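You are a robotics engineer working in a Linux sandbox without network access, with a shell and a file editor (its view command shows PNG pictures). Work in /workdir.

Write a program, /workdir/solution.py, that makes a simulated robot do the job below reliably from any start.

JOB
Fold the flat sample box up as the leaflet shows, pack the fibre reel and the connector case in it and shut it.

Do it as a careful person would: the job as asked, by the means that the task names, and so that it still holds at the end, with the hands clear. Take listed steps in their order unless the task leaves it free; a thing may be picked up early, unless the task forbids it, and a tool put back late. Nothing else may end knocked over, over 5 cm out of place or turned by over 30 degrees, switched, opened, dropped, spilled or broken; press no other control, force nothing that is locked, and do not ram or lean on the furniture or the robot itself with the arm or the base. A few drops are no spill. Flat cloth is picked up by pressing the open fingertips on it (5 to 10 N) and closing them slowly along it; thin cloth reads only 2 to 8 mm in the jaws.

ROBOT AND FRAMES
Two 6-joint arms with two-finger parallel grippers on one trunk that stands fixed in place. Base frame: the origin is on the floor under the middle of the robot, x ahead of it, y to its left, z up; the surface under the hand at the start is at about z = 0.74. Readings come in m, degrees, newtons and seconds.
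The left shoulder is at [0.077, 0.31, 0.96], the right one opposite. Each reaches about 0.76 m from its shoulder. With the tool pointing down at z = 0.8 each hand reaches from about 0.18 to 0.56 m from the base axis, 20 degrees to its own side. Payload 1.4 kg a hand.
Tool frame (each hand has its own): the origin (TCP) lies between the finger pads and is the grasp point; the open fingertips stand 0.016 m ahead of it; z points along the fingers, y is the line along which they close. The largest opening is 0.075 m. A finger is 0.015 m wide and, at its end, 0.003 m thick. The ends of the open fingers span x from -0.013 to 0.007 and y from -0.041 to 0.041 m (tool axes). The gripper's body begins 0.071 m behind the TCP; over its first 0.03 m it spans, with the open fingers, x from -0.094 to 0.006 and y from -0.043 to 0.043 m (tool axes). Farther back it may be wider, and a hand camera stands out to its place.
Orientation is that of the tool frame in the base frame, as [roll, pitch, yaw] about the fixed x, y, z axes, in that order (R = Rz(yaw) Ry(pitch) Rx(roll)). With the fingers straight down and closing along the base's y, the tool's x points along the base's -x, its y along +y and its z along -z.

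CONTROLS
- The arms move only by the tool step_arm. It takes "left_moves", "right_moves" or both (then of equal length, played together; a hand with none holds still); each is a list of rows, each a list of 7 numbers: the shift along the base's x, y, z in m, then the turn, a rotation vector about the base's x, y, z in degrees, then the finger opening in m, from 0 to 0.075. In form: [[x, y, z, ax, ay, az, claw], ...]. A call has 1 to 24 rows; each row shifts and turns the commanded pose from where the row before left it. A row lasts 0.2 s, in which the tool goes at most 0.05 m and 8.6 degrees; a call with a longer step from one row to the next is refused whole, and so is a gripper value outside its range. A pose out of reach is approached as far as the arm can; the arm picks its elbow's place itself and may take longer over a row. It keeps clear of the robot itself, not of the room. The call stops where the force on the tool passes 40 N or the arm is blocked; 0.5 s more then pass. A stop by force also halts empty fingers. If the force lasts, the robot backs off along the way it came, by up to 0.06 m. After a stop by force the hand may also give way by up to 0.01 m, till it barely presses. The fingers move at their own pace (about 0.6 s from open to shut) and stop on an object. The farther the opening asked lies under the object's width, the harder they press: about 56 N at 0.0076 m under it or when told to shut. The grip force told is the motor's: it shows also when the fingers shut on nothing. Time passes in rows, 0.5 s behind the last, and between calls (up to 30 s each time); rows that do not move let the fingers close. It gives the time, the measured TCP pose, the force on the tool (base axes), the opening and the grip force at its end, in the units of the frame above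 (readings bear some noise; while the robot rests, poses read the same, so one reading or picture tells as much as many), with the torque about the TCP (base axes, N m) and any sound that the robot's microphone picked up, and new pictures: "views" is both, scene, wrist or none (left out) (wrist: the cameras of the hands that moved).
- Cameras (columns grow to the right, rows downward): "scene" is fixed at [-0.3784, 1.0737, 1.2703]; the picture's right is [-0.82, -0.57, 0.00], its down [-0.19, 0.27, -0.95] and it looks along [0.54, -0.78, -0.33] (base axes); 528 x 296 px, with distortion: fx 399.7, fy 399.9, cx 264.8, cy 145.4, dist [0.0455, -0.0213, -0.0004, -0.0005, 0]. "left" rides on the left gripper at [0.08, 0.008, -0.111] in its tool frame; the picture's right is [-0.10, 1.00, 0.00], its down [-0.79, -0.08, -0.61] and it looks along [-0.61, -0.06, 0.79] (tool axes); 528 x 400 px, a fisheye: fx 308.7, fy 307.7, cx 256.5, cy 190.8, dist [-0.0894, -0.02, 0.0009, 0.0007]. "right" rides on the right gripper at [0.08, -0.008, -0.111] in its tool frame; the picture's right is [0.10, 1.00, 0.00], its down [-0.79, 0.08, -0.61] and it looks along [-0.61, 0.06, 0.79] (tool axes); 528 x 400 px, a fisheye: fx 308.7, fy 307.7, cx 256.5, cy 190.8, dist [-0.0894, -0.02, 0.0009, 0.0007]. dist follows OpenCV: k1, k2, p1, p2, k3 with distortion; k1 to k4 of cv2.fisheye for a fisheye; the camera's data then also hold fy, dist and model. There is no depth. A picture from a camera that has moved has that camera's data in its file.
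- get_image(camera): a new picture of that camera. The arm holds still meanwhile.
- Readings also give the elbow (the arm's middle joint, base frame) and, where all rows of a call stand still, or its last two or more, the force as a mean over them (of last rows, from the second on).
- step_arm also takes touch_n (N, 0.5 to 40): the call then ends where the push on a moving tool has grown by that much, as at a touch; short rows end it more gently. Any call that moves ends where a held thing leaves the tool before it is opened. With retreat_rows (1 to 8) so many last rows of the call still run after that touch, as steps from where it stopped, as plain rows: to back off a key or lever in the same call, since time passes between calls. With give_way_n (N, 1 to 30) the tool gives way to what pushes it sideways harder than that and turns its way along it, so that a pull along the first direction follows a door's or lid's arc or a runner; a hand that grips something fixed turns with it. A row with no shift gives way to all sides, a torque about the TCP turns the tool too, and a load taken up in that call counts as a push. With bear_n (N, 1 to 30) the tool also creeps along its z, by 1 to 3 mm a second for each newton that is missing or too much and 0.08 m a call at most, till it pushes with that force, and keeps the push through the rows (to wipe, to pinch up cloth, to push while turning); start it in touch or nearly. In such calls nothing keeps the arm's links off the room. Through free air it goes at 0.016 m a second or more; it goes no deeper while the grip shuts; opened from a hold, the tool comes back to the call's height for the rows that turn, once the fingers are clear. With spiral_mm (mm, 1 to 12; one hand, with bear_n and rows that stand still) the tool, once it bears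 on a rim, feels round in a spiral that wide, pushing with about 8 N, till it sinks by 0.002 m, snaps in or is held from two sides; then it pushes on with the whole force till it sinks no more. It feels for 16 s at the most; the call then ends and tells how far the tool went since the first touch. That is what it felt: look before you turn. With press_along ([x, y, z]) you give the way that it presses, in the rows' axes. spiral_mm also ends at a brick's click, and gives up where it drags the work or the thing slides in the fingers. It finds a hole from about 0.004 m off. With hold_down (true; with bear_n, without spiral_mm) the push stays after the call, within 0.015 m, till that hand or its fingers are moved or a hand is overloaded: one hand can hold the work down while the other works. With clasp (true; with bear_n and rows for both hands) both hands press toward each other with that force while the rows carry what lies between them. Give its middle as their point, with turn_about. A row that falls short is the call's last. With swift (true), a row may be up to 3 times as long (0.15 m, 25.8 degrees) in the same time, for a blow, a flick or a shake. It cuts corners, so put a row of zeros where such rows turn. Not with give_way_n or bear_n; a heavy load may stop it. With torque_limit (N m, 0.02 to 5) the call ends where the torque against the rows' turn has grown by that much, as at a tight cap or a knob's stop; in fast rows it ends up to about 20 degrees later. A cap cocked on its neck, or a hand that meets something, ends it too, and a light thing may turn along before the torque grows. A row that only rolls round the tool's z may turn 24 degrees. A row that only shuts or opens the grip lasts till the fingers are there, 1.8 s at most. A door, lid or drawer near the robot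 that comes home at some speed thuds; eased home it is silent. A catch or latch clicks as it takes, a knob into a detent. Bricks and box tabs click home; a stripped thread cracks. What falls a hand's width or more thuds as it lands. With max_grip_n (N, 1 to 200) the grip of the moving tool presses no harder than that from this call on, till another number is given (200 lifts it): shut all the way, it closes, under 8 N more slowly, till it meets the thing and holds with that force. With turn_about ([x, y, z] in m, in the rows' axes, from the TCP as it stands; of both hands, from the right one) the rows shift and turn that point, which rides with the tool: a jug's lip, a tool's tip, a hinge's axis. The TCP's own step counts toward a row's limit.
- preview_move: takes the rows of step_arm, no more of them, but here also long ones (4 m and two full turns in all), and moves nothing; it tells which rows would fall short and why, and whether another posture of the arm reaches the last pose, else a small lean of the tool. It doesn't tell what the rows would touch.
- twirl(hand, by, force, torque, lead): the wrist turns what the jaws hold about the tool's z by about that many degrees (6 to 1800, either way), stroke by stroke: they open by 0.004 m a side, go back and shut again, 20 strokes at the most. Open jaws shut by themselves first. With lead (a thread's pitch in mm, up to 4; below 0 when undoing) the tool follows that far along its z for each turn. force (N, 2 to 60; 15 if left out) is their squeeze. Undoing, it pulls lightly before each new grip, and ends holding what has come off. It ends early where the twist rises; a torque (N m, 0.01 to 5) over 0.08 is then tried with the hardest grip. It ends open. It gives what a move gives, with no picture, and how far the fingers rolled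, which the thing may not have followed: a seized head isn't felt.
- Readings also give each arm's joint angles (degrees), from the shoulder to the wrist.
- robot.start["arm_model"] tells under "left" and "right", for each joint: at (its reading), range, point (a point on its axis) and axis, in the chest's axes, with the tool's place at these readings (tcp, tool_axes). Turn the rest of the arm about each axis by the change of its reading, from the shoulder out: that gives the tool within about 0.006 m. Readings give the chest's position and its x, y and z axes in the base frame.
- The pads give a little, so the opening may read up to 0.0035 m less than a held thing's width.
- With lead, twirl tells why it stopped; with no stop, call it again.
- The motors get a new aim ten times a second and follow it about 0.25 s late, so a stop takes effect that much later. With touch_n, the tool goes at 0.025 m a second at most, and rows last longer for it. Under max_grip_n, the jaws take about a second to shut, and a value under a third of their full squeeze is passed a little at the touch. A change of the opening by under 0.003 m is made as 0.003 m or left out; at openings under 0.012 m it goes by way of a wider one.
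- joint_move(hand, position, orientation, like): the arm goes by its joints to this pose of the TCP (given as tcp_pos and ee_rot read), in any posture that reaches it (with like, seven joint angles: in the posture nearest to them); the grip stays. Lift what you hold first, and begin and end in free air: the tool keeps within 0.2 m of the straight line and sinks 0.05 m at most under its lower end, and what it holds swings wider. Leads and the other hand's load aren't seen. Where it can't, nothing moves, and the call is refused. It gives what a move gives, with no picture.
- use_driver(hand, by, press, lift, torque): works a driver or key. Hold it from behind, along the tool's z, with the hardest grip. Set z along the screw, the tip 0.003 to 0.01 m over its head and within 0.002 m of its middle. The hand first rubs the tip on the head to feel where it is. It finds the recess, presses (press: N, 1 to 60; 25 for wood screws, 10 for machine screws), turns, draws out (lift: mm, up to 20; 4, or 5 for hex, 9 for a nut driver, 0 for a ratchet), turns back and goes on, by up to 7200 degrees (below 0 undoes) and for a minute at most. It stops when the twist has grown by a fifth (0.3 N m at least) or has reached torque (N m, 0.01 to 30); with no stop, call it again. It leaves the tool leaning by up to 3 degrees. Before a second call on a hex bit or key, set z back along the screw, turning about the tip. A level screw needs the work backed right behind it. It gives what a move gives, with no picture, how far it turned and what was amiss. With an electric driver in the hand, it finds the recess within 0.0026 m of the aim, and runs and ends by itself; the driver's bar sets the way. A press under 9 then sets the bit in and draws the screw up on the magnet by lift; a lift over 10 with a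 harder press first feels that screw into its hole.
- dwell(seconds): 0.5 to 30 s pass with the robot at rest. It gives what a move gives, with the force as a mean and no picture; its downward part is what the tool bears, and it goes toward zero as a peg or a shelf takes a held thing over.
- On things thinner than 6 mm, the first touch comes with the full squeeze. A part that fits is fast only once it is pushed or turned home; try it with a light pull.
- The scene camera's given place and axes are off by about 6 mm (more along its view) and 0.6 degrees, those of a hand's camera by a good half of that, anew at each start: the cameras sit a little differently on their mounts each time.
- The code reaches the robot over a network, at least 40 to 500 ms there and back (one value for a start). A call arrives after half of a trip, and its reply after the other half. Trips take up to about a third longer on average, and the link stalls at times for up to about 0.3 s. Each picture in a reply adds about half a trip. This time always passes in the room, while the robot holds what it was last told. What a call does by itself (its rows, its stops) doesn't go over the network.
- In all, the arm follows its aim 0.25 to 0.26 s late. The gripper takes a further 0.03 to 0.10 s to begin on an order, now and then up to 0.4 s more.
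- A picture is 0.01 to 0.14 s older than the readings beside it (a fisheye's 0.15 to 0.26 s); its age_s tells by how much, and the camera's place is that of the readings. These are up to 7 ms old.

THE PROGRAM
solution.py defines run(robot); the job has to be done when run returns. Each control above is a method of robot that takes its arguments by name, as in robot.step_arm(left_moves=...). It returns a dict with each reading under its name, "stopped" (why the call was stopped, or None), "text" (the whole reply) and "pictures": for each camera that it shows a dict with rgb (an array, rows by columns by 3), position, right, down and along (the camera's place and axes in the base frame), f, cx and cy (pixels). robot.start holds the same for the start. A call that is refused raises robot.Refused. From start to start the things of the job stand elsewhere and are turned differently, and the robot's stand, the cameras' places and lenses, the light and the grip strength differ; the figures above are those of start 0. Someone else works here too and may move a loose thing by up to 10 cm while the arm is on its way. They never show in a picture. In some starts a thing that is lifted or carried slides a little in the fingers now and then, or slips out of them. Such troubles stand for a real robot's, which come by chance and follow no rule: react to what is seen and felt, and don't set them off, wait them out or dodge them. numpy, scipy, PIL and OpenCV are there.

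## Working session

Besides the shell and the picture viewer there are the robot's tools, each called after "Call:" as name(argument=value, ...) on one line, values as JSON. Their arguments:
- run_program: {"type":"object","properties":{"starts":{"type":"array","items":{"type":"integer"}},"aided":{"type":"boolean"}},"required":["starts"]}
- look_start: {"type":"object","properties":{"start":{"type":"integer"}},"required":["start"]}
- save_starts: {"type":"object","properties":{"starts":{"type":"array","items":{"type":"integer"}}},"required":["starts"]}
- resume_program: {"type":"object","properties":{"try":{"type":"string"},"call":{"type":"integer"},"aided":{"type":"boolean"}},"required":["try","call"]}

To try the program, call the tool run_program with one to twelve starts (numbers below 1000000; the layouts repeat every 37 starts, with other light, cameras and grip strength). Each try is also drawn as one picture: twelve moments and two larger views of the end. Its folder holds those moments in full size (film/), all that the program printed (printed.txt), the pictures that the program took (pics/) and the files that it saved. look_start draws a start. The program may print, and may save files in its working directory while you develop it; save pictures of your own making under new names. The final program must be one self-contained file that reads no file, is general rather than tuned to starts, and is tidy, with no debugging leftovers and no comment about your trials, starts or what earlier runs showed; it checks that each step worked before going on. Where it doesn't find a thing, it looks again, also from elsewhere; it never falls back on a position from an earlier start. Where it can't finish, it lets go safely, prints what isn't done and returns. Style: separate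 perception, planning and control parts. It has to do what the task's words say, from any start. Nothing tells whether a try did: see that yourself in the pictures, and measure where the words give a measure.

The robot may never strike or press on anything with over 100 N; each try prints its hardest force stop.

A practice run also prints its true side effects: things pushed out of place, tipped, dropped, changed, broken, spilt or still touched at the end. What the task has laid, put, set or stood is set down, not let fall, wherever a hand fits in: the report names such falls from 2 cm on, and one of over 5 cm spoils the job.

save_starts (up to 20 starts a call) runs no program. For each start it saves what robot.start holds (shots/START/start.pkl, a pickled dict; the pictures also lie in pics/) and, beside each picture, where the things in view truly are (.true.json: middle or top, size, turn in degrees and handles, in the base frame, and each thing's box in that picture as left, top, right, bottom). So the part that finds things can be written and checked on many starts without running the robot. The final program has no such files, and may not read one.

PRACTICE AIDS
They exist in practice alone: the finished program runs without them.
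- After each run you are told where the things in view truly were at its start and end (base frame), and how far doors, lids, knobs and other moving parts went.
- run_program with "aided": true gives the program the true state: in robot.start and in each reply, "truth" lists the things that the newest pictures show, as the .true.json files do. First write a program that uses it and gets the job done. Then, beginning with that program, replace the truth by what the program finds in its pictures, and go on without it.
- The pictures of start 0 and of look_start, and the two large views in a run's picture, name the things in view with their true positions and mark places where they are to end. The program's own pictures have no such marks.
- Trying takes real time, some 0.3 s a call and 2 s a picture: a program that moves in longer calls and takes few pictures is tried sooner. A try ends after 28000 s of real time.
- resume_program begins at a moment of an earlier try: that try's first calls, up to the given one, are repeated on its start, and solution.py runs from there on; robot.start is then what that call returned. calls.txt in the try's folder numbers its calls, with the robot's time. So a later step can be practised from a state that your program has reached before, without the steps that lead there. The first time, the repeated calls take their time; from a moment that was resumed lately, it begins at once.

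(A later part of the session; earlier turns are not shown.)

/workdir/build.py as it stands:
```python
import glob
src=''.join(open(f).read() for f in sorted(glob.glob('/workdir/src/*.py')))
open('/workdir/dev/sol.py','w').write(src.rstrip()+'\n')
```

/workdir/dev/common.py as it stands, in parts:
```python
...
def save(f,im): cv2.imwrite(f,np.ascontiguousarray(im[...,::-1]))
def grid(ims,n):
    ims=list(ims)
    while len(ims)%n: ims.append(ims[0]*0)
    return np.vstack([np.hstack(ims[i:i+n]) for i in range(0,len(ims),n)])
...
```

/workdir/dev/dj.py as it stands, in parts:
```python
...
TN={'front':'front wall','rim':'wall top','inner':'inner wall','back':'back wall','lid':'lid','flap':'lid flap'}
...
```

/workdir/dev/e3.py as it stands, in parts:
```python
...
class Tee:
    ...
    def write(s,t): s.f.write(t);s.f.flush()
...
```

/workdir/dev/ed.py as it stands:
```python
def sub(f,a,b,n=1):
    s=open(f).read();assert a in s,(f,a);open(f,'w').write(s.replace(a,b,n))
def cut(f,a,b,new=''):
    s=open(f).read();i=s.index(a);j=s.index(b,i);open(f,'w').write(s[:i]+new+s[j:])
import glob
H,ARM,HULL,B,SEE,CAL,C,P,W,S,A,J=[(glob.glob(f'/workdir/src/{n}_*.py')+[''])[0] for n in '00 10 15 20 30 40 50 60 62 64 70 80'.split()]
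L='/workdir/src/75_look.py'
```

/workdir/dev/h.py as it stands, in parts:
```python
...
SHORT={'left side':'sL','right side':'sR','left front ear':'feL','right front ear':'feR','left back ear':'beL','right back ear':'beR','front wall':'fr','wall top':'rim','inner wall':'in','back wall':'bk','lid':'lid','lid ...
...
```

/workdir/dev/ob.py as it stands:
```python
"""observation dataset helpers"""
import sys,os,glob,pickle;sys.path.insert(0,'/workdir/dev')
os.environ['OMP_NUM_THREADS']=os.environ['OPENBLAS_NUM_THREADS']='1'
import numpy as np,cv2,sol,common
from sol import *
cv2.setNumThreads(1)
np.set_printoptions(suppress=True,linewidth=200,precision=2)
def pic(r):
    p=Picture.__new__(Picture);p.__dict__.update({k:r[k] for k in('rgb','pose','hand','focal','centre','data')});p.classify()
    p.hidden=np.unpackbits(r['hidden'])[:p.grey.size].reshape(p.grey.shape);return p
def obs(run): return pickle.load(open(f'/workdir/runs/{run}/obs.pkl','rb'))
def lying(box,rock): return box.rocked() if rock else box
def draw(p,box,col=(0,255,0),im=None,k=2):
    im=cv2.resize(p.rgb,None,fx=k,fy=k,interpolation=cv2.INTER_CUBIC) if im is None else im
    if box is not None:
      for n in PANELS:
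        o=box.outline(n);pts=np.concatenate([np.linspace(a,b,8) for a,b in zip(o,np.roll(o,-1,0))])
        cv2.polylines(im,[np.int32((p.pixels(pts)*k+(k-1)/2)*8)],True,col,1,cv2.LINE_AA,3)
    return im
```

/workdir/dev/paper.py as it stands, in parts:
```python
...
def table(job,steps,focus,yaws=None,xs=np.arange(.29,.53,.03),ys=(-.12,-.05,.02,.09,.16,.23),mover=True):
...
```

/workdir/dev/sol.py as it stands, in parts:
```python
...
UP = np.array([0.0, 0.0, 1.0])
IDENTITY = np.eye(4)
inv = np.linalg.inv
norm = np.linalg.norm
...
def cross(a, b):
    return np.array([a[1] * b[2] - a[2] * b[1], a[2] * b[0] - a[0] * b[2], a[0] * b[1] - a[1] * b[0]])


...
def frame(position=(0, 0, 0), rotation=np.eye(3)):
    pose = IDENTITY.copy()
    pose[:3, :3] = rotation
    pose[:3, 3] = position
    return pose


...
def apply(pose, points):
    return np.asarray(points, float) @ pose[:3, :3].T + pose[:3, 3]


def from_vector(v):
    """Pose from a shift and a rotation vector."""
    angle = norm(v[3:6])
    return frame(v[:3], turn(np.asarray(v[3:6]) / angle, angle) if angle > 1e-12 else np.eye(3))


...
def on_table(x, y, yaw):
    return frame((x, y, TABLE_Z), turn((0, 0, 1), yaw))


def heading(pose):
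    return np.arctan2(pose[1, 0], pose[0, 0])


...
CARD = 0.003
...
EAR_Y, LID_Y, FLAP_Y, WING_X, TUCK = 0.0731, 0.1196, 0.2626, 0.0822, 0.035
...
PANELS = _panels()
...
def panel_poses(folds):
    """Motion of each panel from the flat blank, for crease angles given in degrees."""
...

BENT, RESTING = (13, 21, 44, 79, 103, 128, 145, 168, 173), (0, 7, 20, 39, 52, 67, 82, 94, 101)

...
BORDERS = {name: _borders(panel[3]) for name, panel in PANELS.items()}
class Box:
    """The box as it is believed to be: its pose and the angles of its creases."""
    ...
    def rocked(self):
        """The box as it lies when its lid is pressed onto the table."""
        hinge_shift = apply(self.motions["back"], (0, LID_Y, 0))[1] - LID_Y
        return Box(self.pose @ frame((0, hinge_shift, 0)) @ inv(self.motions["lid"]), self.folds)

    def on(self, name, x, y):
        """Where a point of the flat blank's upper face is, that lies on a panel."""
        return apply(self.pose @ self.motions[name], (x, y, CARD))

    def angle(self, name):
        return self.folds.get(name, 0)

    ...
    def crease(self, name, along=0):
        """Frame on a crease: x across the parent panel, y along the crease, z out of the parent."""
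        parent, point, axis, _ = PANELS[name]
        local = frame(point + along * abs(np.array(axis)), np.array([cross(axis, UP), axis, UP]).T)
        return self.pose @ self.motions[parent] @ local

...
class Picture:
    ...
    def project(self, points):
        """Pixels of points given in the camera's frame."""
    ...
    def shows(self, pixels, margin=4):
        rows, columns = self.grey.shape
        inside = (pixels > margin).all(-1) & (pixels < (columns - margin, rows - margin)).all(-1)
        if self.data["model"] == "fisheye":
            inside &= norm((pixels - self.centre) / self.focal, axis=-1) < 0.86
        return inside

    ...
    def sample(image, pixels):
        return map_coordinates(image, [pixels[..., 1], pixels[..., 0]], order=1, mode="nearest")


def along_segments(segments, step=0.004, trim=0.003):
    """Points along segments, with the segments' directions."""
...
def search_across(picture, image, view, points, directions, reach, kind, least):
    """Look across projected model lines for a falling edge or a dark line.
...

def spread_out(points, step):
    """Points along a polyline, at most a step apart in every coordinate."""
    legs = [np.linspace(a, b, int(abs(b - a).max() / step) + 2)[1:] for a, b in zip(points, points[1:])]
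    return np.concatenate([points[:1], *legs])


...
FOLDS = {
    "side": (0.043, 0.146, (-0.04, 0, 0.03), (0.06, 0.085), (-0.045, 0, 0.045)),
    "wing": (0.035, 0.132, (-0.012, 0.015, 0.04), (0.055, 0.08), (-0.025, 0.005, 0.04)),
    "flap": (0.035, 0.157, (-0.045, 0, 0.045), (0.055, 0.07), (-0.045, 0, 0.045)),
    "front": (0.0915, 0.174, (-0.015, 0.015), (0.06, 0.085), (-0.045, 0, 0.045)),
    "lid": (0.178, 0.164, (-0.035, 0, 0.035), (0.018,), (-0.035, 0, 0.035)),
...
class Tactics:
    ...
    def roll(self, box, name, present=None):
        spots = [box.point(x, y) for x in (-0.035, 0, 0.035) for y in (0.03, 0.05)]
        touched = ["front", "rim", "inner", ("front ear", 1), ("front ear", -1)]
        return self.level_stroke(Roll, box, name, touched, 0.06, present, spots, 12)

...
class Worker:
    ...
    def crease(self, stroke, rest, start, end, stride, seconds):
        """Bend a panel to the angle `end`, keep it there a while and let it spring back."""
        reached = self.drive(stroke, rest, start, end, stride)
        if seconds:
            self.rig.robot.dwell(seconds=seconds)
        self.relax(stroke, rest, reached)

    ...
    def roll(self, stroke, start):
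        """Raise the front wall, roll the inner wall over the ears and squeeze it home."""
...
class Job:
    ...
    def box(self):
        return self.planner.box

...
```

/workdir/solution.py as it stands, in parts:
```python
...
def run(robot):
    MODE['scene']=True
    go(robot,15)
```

View /tmp/v.png

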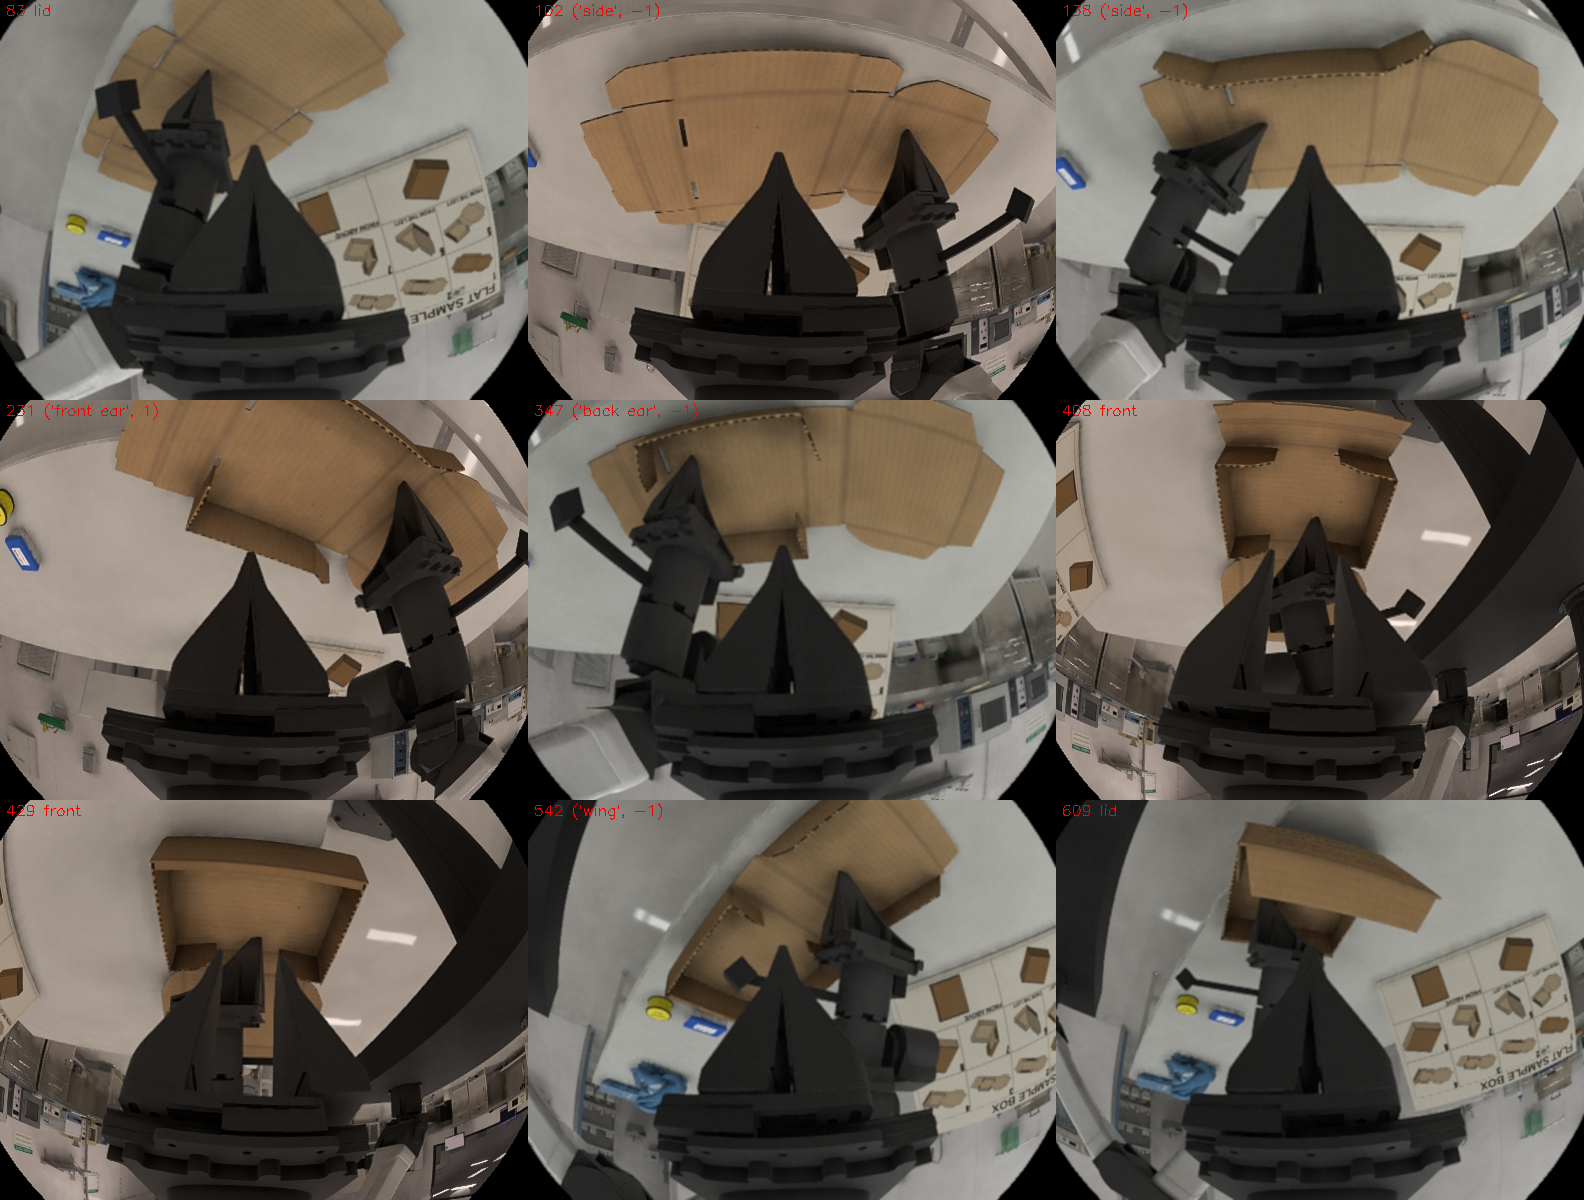

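```bash
cd /workdir; cat > src/35_track.py <<'EOF'
NAMES = list(PANELS)
CREASES = NAMES[1:]


def _panel_edges():
    """Points round all panels of the flat blank: place, direction, number of the panel, and whether on a cut edge."""
    parts = []
    for number, (name, (parent, _, _, outline)) in enumerate(PANELS.items()):
        ring = np.c_[outline, np.full(len(outline), CARD / 2)]
        points, directions = along_segments(zip(ring, np.roll(ring, -1, 0)), 0.0025, 0.001)
        joined = [each for each in PANELS if each == parent or PANELS[each][0] == name]
        cut = np.min([(points[:, :2] @ BORDERS[each][:, :2].T + BORDERS[each][:, 2]).max(1) for each in joined], axis=0) > 0.0006
        parts.append((points, directions, np.full(len(points), number), cut))
    return [np.concatenate(column) for column in zip(*parts)]


EDGE_POINTS, EDGE_DIRECTIONS, EDGE_PANEL, EDGE_CUT = _panel_edges()
RINGS = [spread_out(np.c_[[*panel[3], panel[3][0]], np.full(len(panel[3]) + 1, CARD / 2)], 0.025) for panel in PANELS.values()]
RING_PANEL = np.concatenate([np.full(len(ring), number) for number, ring in enumerate(RINGS)])
RING_POINTS, RING_ENDS = np.concatenate(RINGS), np.cumsum([len(ring) for ring in RINGS])[:-1]
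ALL_BORDERS = np.array([np.resize(BORDERS[name], (8, 3)) for name in PANELS])


def posed(poses, panels, points):
    """Points of the flat blank, each moved with its panel."""
    return np.einsum("nij,nj->ni", poses[panels, :3, :3], points) + poses[panels, :3, 3]


def in_sight(poses, panels, points):
    """Which points no other panel hides; poses and points are in the camera's frame."""
    back = inv(poses)
    eyes, rays = back[:, None, :3, 3], points @ back[:, :3, :3].transpose(0, 2, 1)
    shares = (CARD / 2 - eyes[..., 2]) / (rays[..., 2] + 1e-12)
    crossings = (eyes + shares[..., None] * rays)[..., :2]
    inside = (crossings @ ALL_BORDERS[..., :2].transpose(0, 2, 1) + ALL_BORDERS[:, None, :, 2]).max(-1) < 0.0005
    return ~(inside & (shares > 0) & (shares < 0.995) & (panels != np.arange(len(poses))[:, None])).any(0)


class Sight:
    """What a picture says about the box: where there is card, and where there are edges."""

    def __init__(self, picture):
        self.picture, self.view = picture, inv(picture.pose)
        rows, columns = np.indices(picture.grey.shape)
        free = picture.shows(np.stack([columns, rows], -1)) & (cv2.dilate(picture.hidden, np.ones((5, 5))) == 0)
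        free &= cv2.dilate(np.uint8(picture.blue | picture.yellow), np.ones((7, 7))) == 0
        self.free = cv2.erode(np.float32(free), np.ones((5, 5)))
        self.votes = cv2.resize(np.float32(free * (2 * picture.card - 1)), None, fx=0.5, fy=0.5, interpolation=cv2.INTER_AREA)
        shade = np.log(picture.grey + 0.08)
        slope = cv2.Sobel(shade, -1, 1, 0) ** 2 + cv2.Sobel(shade, -1, 0, 1) ** 2
        rough = np.sqrt(cv2.GaussianBlur(slope, (0, 0), 1.3)) / 8
        usual = np.median(np.r_[rough[free & picture.card], 0.008])
        self.rough = np.log(rough / (0.012 + 1.5 * usual) + 0.3)
        self.edges = np.clip(self.rough, -0.6, 1.2) * self.free

    def silhouette(self, poses, scale):
        pixels = self.picture.project(posed(self.view @ poses, RING_PANEL, RING_POINTS))
        mask = np.zeros([int(scale * size) for size in self.free.shape], np.uint8)
        for ring in np.split(np.int32(8 * (scale * (pixels + 0.5) - 0.5)), RING_ENDS):
            cv2.fillPoly(mask, [ring], 1, shift=3)
        return mask

    def cover(self, poses):
        """How much card the panels cover, less what else they cover."""
        return cv2.sumElems(self.votes * self.silhouette(poses, 0.5))[0]

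    def edge_fit(self, poses, chosen):
        """How well some points of the cut edges lie on edges of the picture."""
        poses = self.view @ poses
        points = posed(poses, EDGE_PANEL[chosen], EDGE_POINTS[chosen])
        pixels = self.picture.project(points[in_sight(poses, EDGE_PANEL[chosen], points)])
        pixels = pixels[np.unique((pixels // 3) @ (1, 4096), return_index=True)[1]]
        return self.picture.sample(self.edges, pixels).sum()

    def measure(self, poses, reach):
        """Look across the model's edges. Returns for all that are in sight: panel, point of the flat blank,
        pixel found, direction of the search times its weight, and whether anything was found."""
        picture, local = self.picture, self.view @ poses
        points = posed(local, EDGE_PANEL, EDGE_POINTS)
        directions = np.einsum("nij,nj->ni", local[EDGE_PANEL, :3, :3], EDGE_DIRECTIONS)
        facing = np.sign((local[EDGE_PANEL, :3, 2] * points).sum(1))
        directions *= -facing[:, None]
        outward = np.cross(directions, points / norm(points, axis=1)[:, None])
        outward /= norm(outward, axis=1)[:, None] + 1e-9
        face = CARD / 2 * np.sign((local[EDGE_PANEL, :3, 2] * outward).sum(1))
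        rims = EDGE_POINTS + face[:, None] * UP
        beyond = picture.project(posed(local, EDGE_PANEL, rims) + 0.008 * norm(points, axis=1)[:, None] * outward)
        outer = picture.sample(self.silhouette(poses, 1), beyond) == 0
        seen = in_sight(local, EDGE_PANEL, points) & (picture.sample(self.free, picture.project(points)) > 0.9)
        parts = []
        for chosen, flat, image, kind, least, weight in ((seen & outer, rims, picture.warmth, "edge", 0.03, 1.0),
                                                         (seen & ~outer & EDGE_CUT, EDGE_POINTS, -self.rough, "line", 0.1, 0.4)):
            found, normals, hit = search_across(picture, image, IDENTITY, posed(local, EDGE_PANEL, flat)[chosen],
                                                directions[chosen], reach, kind, least)
            if kind == "line":
                hit &= picture.sample(self.rough, found) > 0.1
            parts.append((EDGE_PANEL[chosen], flat[chosen], found, weight * normals, hit))
        return [np.concatenate(column) for column in zip(*parts)]


class Tracker:
    """Fits the pose of the box and the angles of its creases to pictures.

    A state is x, y and heading of the box and then all angles, in mm and degrees. A rocked box lies on its lid."""

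    def __init__(self, pictures, expected, spreads, rocked):
        self.sights, self.rocked = [Sight(picture) for picture in pictures], rocked
        self.prior = self.state_of(expected)
        self.spreads = np.array([12, 12, 5] + [spreads.get(name, 1.5) for name in CREASES], float)

    @staticmethod
    def state_of(box):
        return np.r_[1000 * box.pose[:2, 3], np.degrees(heading(box.pose)), [box.angle(name) for name in CREASES]]

    @staticmethod
    def box_of(state):
        return Box(on_table(*state[:2] / 1000, np.radians(state[2])), zip(CREASES, state[3:]))

    def poses(self, state):
        motions = panel_poses(dict(zip(CREASES, state[3:])))
        pose = on_table(*state[:2] / 1000, np.radians(state[2]))
        return (pose @ rocking(motions) if self.rocked else pose) @ np.array([motions[name] for name in NAMES])

    def score(self, state, edges=None):
        poses = self.poses(state)
        score = -6 * np.log1p(((state - self.prior) / self.spreads)[3:] ** 2 / 2).sum()
        for sight in self.sights:
            score += 0.25 * sight.cover(poses) + (0 if edges is None else sight.edge_fit(poses, edges))
        return score

    def slide(self, state, steps):
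        """Shift and turn the box while that makes its outline fit better."""
        moves = np.array([move for move in product((-1, 0, 1), repeat=3) if 0 < np.count_nonzero(move) < 3]) * (1, 1, 0.35)
        best = self.score(state)
        for step in steps:
            for _ in range(12):
                tried = state + np.pad(step * moves, ((0, 0), (0, len(CREASES))))
                scores = [self.score(each) for each in tried]
                if max(scores) <= best:
                    break
                best, state = max(scores), tried[np.argmax(scores)]
        return state

    def scan(self, state, name, span):
        """The state with the best angle of one crease."""
        index, family = 3 + CREASES.index(name), [name]
        for each in CREASES:
            family += [each] * (PANELS[each][0] in family)
        edges = EDGE_CUT & np.isin(EDGE_PANEL, [NAMES.index(each) for each in family + [PANELS[name][0]]])
        low, step = (-65 if "ear" in kind(name) else -5), 0.035 / FOLDS.get(kind(name), (0.04,))[0] ** 0.6 * 12
        angles = state[index] + step * np.arange(-(span // step), span // step + 1)
        tried = [np.r_[state[:index], angle, state[index + 1:]] for angle in angles if low < angle < 135 or angle == state[index]]
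        return max(tried, key=lambda each: self.score(each, edges))

    def search(self, before):
        """Find the state roughly; it may lie anywhere between how the box was before and how it is expected."""
        change = np.r_[0, 0, 0, (self.prior - self.state_of(before))[3:]]
        state = self.slide(self.prior, (12, 5))
        if abs(change).max() > 1:
            state = max((state - share * change for share in np.arange(-0.2, 1.01, 0.05)), key=lambda each: self.score(each, EDGE_CUT))
        for wide, steps in ((8, (5, 2)), (1.2, (2,))):
            state = self.slide(state, steps)
            for name, spread in zip(CREASES, self.spreads[3:]):
                if spread > 2:
                    state = self.scan(state, name, wide * spread)
        return state

    def refine(self, state):
        """Fit the state, and small errors of the cameras' poses, to the edges.

        Returns the state, its standard errors and for each panel the number of edge points sought and fitted."""
        count, scale = len(state), np.r_[0.001, 0.001, 0.001, 0.004, 0.004, 0.004]
        x, views = np.r_[state, np.zeros(6 * len(self.sights))], [sight.view for sight in self.sights]
        for reach in (5, 4, 3, 2):
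            measures = [sight.measure(self.poses(x[:count]), reach) for sight in self.sights]

            def misfit(x):
                poses, errors = self.poses(x[:count]), []
                for sight, view, error, (panels, points, found, normals, hit) in zip(
                        self.sights, views, x[count:].reshape(-1, 6), measures):
                    sight.view = from_vector(scale * error) @ view
                    errors.append(((sight.picture.project(posed(sight.view @ poses, panels, points)) - found) * normals).sum(1) * hit)
                return np.concatenate(errors)

            for _ in range(2):
                errors = misfit(x)
                slopes = np.array([misfit(x + 0.01 * unit) - errors for unit in np.eye(len(x))]).T / 0.01
                weights = 0.3 / (1 + (errors / (0.25 * reach)) ** 2)
                away = np.r_[x[:count] - self.prior, x[count:]]
                pull = 1 / np.r_[self.spreads ** 2 + away[:count] ** 2 / 3, np.ones(len(x) - count)]
                doubt = inv(slopes.T * weights @ slopes + np.diag(pull))
                x = x - doubt @ (slopes.T @ (weights * errors) + pull * away)
            errors = misfit(x)
        panels, hits = (np.concatenate([measure[column] for measure in measures]) for column in (0, 4))
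        tallies = [np.bincount(panels, weights, len(NAMES)) for weights in (None, hits & (abs(errors) < 1))]
        return x[:count], np.sqrt(np.diag(doubt))[:count], dict(zip(NAMES, zip(*tallies)))


EOF
cd dev; cat > /tmp/e.py <<'EOF'
import sys;sys.path.insert(0,'/workdir/dev')
from ed import *
s=open(P).read();i=s.index("def spread_out(");blk=s[i:].rstrip()+"\n\n\n";open(P,'w').write(s[:i])
s=open(H).read().rstrip()+"\n\n\n"+blk;open(H,'w').write(s)
cut(B,"        hinge_shift = apply","    def on(self",'''        return Box(self.pose @ rocking(self.motions), self.folds)

''')
sub(B,"BENT, RESTING =",'''def rocking(motions):
    """How the box moves when its lid is pressed onto the table."""
    return frame((0, apply(motions["back"], (0, LID_Y, 0))[1] - LID_Y, 0)) @ inv(motions["lid"])


BENT, RESTING =''')
EOF
python3 /tmp/e.py; echo "TR='/workdir/src/35_track.py'" >> ed.py; cd ..; python3 build.py; cat > dev/tt.py <<'EOF'
"""tracker test: tt.py run... [-v] [-n=call,...]"""
from ob import *
import time
from dj import TN
from h import SHORT
SH={k:SHORT[v] for k,v in TN.items()}
def spreads(before,exp,name):
    S={n:3 for n in exp.raised if abs(exp.angle(n))>4}
    if name in PANELS and name!='floor':
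        for n in PANELS:
            if PANELS[n][0]==name or PANELS[name][0]==n and abs(exp.angle(n))>4: S[n]=10
        S[name]=15
    for n in CREASES:
        if abs(exp.angle(n)-before.angle(n))>6: S[n]=15
    return S
def test(run,only=None,V=False):
    O=obs(run);before=None;out=[];ims=[];E=[]
    for o in O:
        exp=Box(*o['prior']);true=Box(*o['true']);b,before=before or Box(exp.pose),true
        if only and o['n'] not in only: continue
        c=time.process_time();pics=[pic(r) for r in o['pics']]
        t=Tracker(pics,exp,spreads(b,exp,o['name']),o['rocked']);s0=t.search(b);s,sd,tal=t.refine(s0)
        e=s-t.state_of(true);e[2]=(e[2]+180)%360-180;fresh=[True]*3+['flat sample box '+TN[n] in o['fresh'] for n in CREASES];e=e*fresh
        q=sum(v[1] for v in tal.values())/max(1,sum(v[0] for v in tal.values()));E.append(np.r_[e,q])
        bad=[f"{SH[n]}{true.angle(n):.0f}{e[3+i]:+.0f}s{sd[3+i]:.0f}({tal[n][1]:.0f}/{tal[n][0]})" for i,n in enumerate(CREASES) if abs(e[3+i])>(4 if n!='rim' else 12)]
        if V or bad or norm(e[:2]-np.median(np.array(E)[:,:2],0))>3 or abs(e[2])>1: out.append(f"{run[4:]} {o['n']} {SH.get(o['name'],'')}{'R'*o['rocked']} e{e[:3].round(1)} q{100*q:.0f} t{time.process_time()-c:.1f} "+' '.join(bad))
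        if only:
            p=pics[0];p.pose=inv(t.sights[0].view);ims.append(draw(p,lying(t.box_of(s),o['rocked']))[:600])
    E=np.array(E);out.append(f"{run} n={len(E)} med {np.median(E[:,:3],0)} sd {E[:,:3].std(0)} q {np.percentile(E[:,-1],[0,10,50])}")
    if ims: common.save('/tmp/v.png',common.grid(ims,2))
    return '\n'.join(out)
if __name__=='__main__':
    R=[a for a in sys.argv[1:] if a[0]!='-'];only=next(([int(x) for x in a[3:].split(',')] for a in sys.argv if a[:3]=='-n='),None)
    from multiprocessing import Pool
    print(*Pool(2).starmap(test,[(r,only,'-v' in sys.argv) for r in R],1),sep='\n')
EOF
time python3 dev/tt.py 086_start19 -v -n=83,231,347,542
```

```text
start19 83 lid e[0.8 0.5 0.4] q88 t0.2 
start19 231 feR e[0.4 0.6 0.1] q81 t0.2 
start19 347 beL e[-2.4 -1.3  0. ] q87 t0.3 
start19 542 wLR e[1.8 2.1 0.2] q84 t0.3 
086_start19 n=4 med [0.6208 0.559  0.1146] sd [1.5685 1.2021 0.1536] q [0.8103 0.8201 0.8552]
real	0m1.674s
user	0m1.580s
sys	0m0.083s
```

```bash
cd /workdir; wc -l src/*.py; cat src/75_look.py; cat dev/e3.py
```

```text
   116 src/00_head.py
   114 src/10_arm.py
    51 src/15_hull.py
   151 src/20_box.py
   315 src/30_see.py
   198 src/35_track.py
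    43 src/40_cal.py
   219 src/50_ctl.py
   231 src/60_plan.py
   491 src/62_ways.py
   291 src/64_steps.py
   410 src/70_act.py
   100 src/75_look.py
   243 src/80_job.py
  2973 total
# ---------------------------------------------------------------------------
# Looking: the cameras go where they see, and the planner's beliefs follow
# ---------------------------------------------------------------------------

class Lookout:
    def __init__(self, worker):
        self.worker, self.rig, self.planner = worker, worker.rig, worker.planner
        self.pictures = [self.rig.first_pictures[hand] for hand in HANDS]

    def look_at(self, focus, groups, hands=HANDS, distances=(0.16, 0.21), avoid=()):
        """Bring a free hand to a good view of groups of points and take a picture."""
        worker, rig = self.worker, self.rig
        stances = list(product(range(0, 360, 45), (0, 20, -15), [0], distances))
        for _ in range(2):
            views = [(share - 0.07 * abs(q - rig.servos[hand].aim).max() - 0.3 * goal.pose[2, 3]
                      - sum(0.3 * (norm(rig.camera(hand, q)[:3, 3] - seen.pose[:3, 3]) < 0.09) for seen in avoid), share, hand, goal)
                     for hand in hands if not (worker.hold and worker.hold.hand == hand)
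                     for share, goal, q in self.planner.viewpoints(hand, focus, groups, stances)]
            _, share, hand, goal = max(views, key=lambda view: view[0], default=(0, 0, None, None))
            if share > 0.45 or not self.clear_the_view(hand):
                break
        if hand is None:
            return rig.look(hands[-1])
        worker.go(hand, goal)
        return rig.look(hand)

    def clear_the_view(self, looking):
        return any([self.worker.retire(hand) for hand in HANDS if hand != looking])

    def look_around(self, x, y, hand):
        """A picture of the table about a place, from high up."""
        points = np.array(list(product(x + np.linspace(-0.12, 0.12, 5), y + np.linspace(-0.2, 0.2, 7), [TABLE_Z])))
        self.pictures.append(self.look_at(np.array([x, y, TABLE_Z]), [points], [hand], (0.2, 0.25)))

    def survey(self):
        """Find the blank, calibrate both arms by it, and find the leaflet and the table's edge."""
        rig, planner, scene = self.rig, self.planner, self.rig.first_pictures["scene"]
        planner.room = Room(find_edge(self.pictures)[0], frame((-0.03, 0, 0)) @ find_leaflet([scene])[0])
        for place in ((0.4, 0.25, "left"), (0.4, -0.1, "right"), (0.4, 0.05, "left"), None):
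            pose, score = search_blank(self.pictures + [scene])
            if score > 0.5:
                break
            if place is None:
                raise Trouble("the flat box is not to be seen")
            self.look_around(*place)
        planner.box = Box(pose)
        rig.calibration.new_place(pose)
        for hand in HANDS:
            self.worker.retire(other(hand))
            self.calibrate(hand)
        planner.box = Box(rig.calibration.place())
        self.look_around(0.42, -0.3, "right")
        for picture in self.pictures:
            picture.pose = rig.camera(picture.hand, picture.joints)
        leaflet, score = find_leaflet(self.pictures, frame((0.03, 0, 0)) @ planner.room.leaflet)
        self.worker.note("leaflet", 1000 * planner.room.leaflet[:2, 3], 1000 * leaflet[:2, 3], 100 * score)
        planner.room = Room(find_edge(self.pictures)[0], leaflet if score > 0.03 else planner.room.leaflet)

    def calibrate(self, hand, count=6):
        """Look at the blank from postures that differ as much as can be."""
        rig, calibration, taken, fitted = self.rig, self.rig.calibration, [], 0
        stances = list(product(range(0, 360, 30), (-12, 10, 28), (-18, 0, 18), (0.11, 0.18)))
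        nearest = np.clip(apply(inv(calibration.place()), (0.39, 0.02, TABLE_Z))[1], -0.06, 0.19)
        views = [view for y in (nearest, 0.6 * nearest + 0.025) for view in self.planner.viewpoints(
            hand, apply(calibration.place(), (0, y, 0)), [apply(calibration.place(), BLANK_EDGE[0][::5])], stances)]
        views = [view for view in views if view[0] > 0.55 * max(view[0] for view in views) and view[2][2] > np.radians(48)]
        while views and fitted < count and len(taken) < count + 4:
            share, goal, q = max(views, key=lambda view: view[0] * min(
                [norm((view[2] - seen) * (1.5, 1.5, 1.5, 1, 1, 0.5)) for seen in taken] or [1 / (1 + norm(view[2] - rig.servos[hand].aim))]))
            taken.append(q)
            self.worker.go(hand, goal)
            picture = rig.look(hand)
            self.pictures.append(picture)
            fit = fit_blank(picture, search_blank([picture], calibration.place())[0])
            if fit is not None:
                calibration.add(hand, picture.joints, *fit)
                fitted += 1
                self.worker.note("sight", hand, 100 * share, 10 * calibration.solve())
        if fitted < 3:
            raise Trouble(f"the {hand} camera cannot make out the flat box")

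    def observe(self, name=None):
        """Look at the box, above all at one panel, and bring the belief up to date."""
        box = self.planner.box
        groups = [box.corners()] + ([box.outline(name)] if name else [])
        focus = np.mean([box.middle()] + [group.mean(0) for group in groups[1:] * 2], axis=0)
        self.track(name, [self.look_at(focus, groups)])

    def locate(self, item):
        """Find an item again, near where it was or anywhere."""
        self.pictures = []
        for x, y, hand in ((*item.pose[:2, 3], "right"), (0.42, -0.3, "right"), (0.45, -0.05, "right"), (0.42, 0.1, "left")):
            self.look_around(min(x, 0.55), y, hand)
            pose = find_item(item, self.pictures, True)
            if pose is not None:
                item.pose = pose
                return
        raise Trouble(f"the {item.name} is not to be seen")


"""full job in dev: truth replaces (or checks) the tracker; observations are saved for offline work"""
import sys; sys.path.insert(0,'/workdir/dev')
from h import *
import h as H, sol
from dj import TN,tfolds,tpose,titem,fmt,note,state,WATCH
OBS=[];MODE={'truth':True}
def raw(p): return dict(rgb=p.rgb,pose=p.pose,hand=p.hand,focal=p.focal,centre=p.centre,data=p.data,hidden=np.packbits(p.hidden))
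def rocked(w): return bool(w.hold and w.hold.sprung.any())
def true_track(s,name,pics):
    w=s.worker
    extra=s.rig.look(other(pics[0].hand)) if MODE.get('both') else None
    snap('scene') if MODE.get('scene') else 0
    if not hasattr(s,'off'): raise SystemExit('no off')
    b=s.planner.box;t=Box(s.off@tpose(),{**b.folds,**{k:v for k,v in tfolds().items() if 'flat sample box '+TN[k] in H.SPY.fresh}})
    OBS.append(dict(n=H.SPY.n,name=name,pics=[raw(p) for p in pics+[extra] if p],prior=(b.pose,b.folds),true=(t.pose,t.folds),fresh=list(H.SPY.fresh),rocked=rocked(w),tilt=H.SPY.truth['flat sample box']['tilt'],items={k:v.pose for k,v in s.planner.items.items()}))
    s.planner.box=t;state('obs')
def install():
    Lookout.track=true_track
    old=Lookout.survey
    def survey(s):
        T0=tpose();old(s);s.off=s.rig.calibration.place()@inv(T0);r=s.planner.room
        print('off',(1000*(s.rig.calibration.place()-T0)[:2,3]).round(1),round(np.degrees(heading(s.off)),1),'edge',r.edge[0,3].round(3),'leaf',r.leaflet[:2,3].round(3),round(np.degrees(heading(r.leaflet))))
    Lookout.survey=survey
install()
def watch_for(f):
    n=getattr(f,'args',[None])[0] if getattr(f,'args',None) else None
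    WATCH[:]=[n] if n else {'roll_front':['front','rim','inner'],'raise_back':['back','lid'],'shut':['back','lid','flap'],'fold_side':SIDES}.get(getattr(f,'__name__',''),['lid'])
class Tee:
    def __init__(s): s.f=open('full.txt','w');s.o=sys.stdout
    def write(s,t): s.f.write(t);s.f.flush()
    def flush(s): pass
def go(robot,upto=99,verbose=False):
    out=sys.stdout
    if not verbose: sys.stdout=Tee()
    spy,job,label=begin(robot);t0=time.time();c0=time.process_time();brief=[];spy.maxbad=25
    try:
        if job is None: job=Job(spy);spy.rig=job.rig;label='-1'
        for i,(n,f) in enumerate(job.steps()):
            if i<=int(label): continue
            if i>upto: break
            print(f'\n== {i} {n}');watch_for(f);f();print();pics,job.lookout.pictures=job.lookout.pictures,job.lookout.pictures*(i==0);ck(job,str(i));brief.append(f'{i}:{spy.n}')
    except BaseException: traceback.print_exc(limit=-3,file=sys.stdout);brief.append(traceback.format_exc(limit=-1)[-220:])
    finally:
        sys.stdout=out;pickle.dump(OBS,open('obs.pkl','wb'))
        print(*brief,f'bad {spy.nbad} real {time.time()-t0:.0f} cpu {time.process_time()-c0:.0f}')
        if 'flat sample box' in spy.truth: state('end')
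        for e in spy.log: e[3].pop('pictures',0)
        finish()
```

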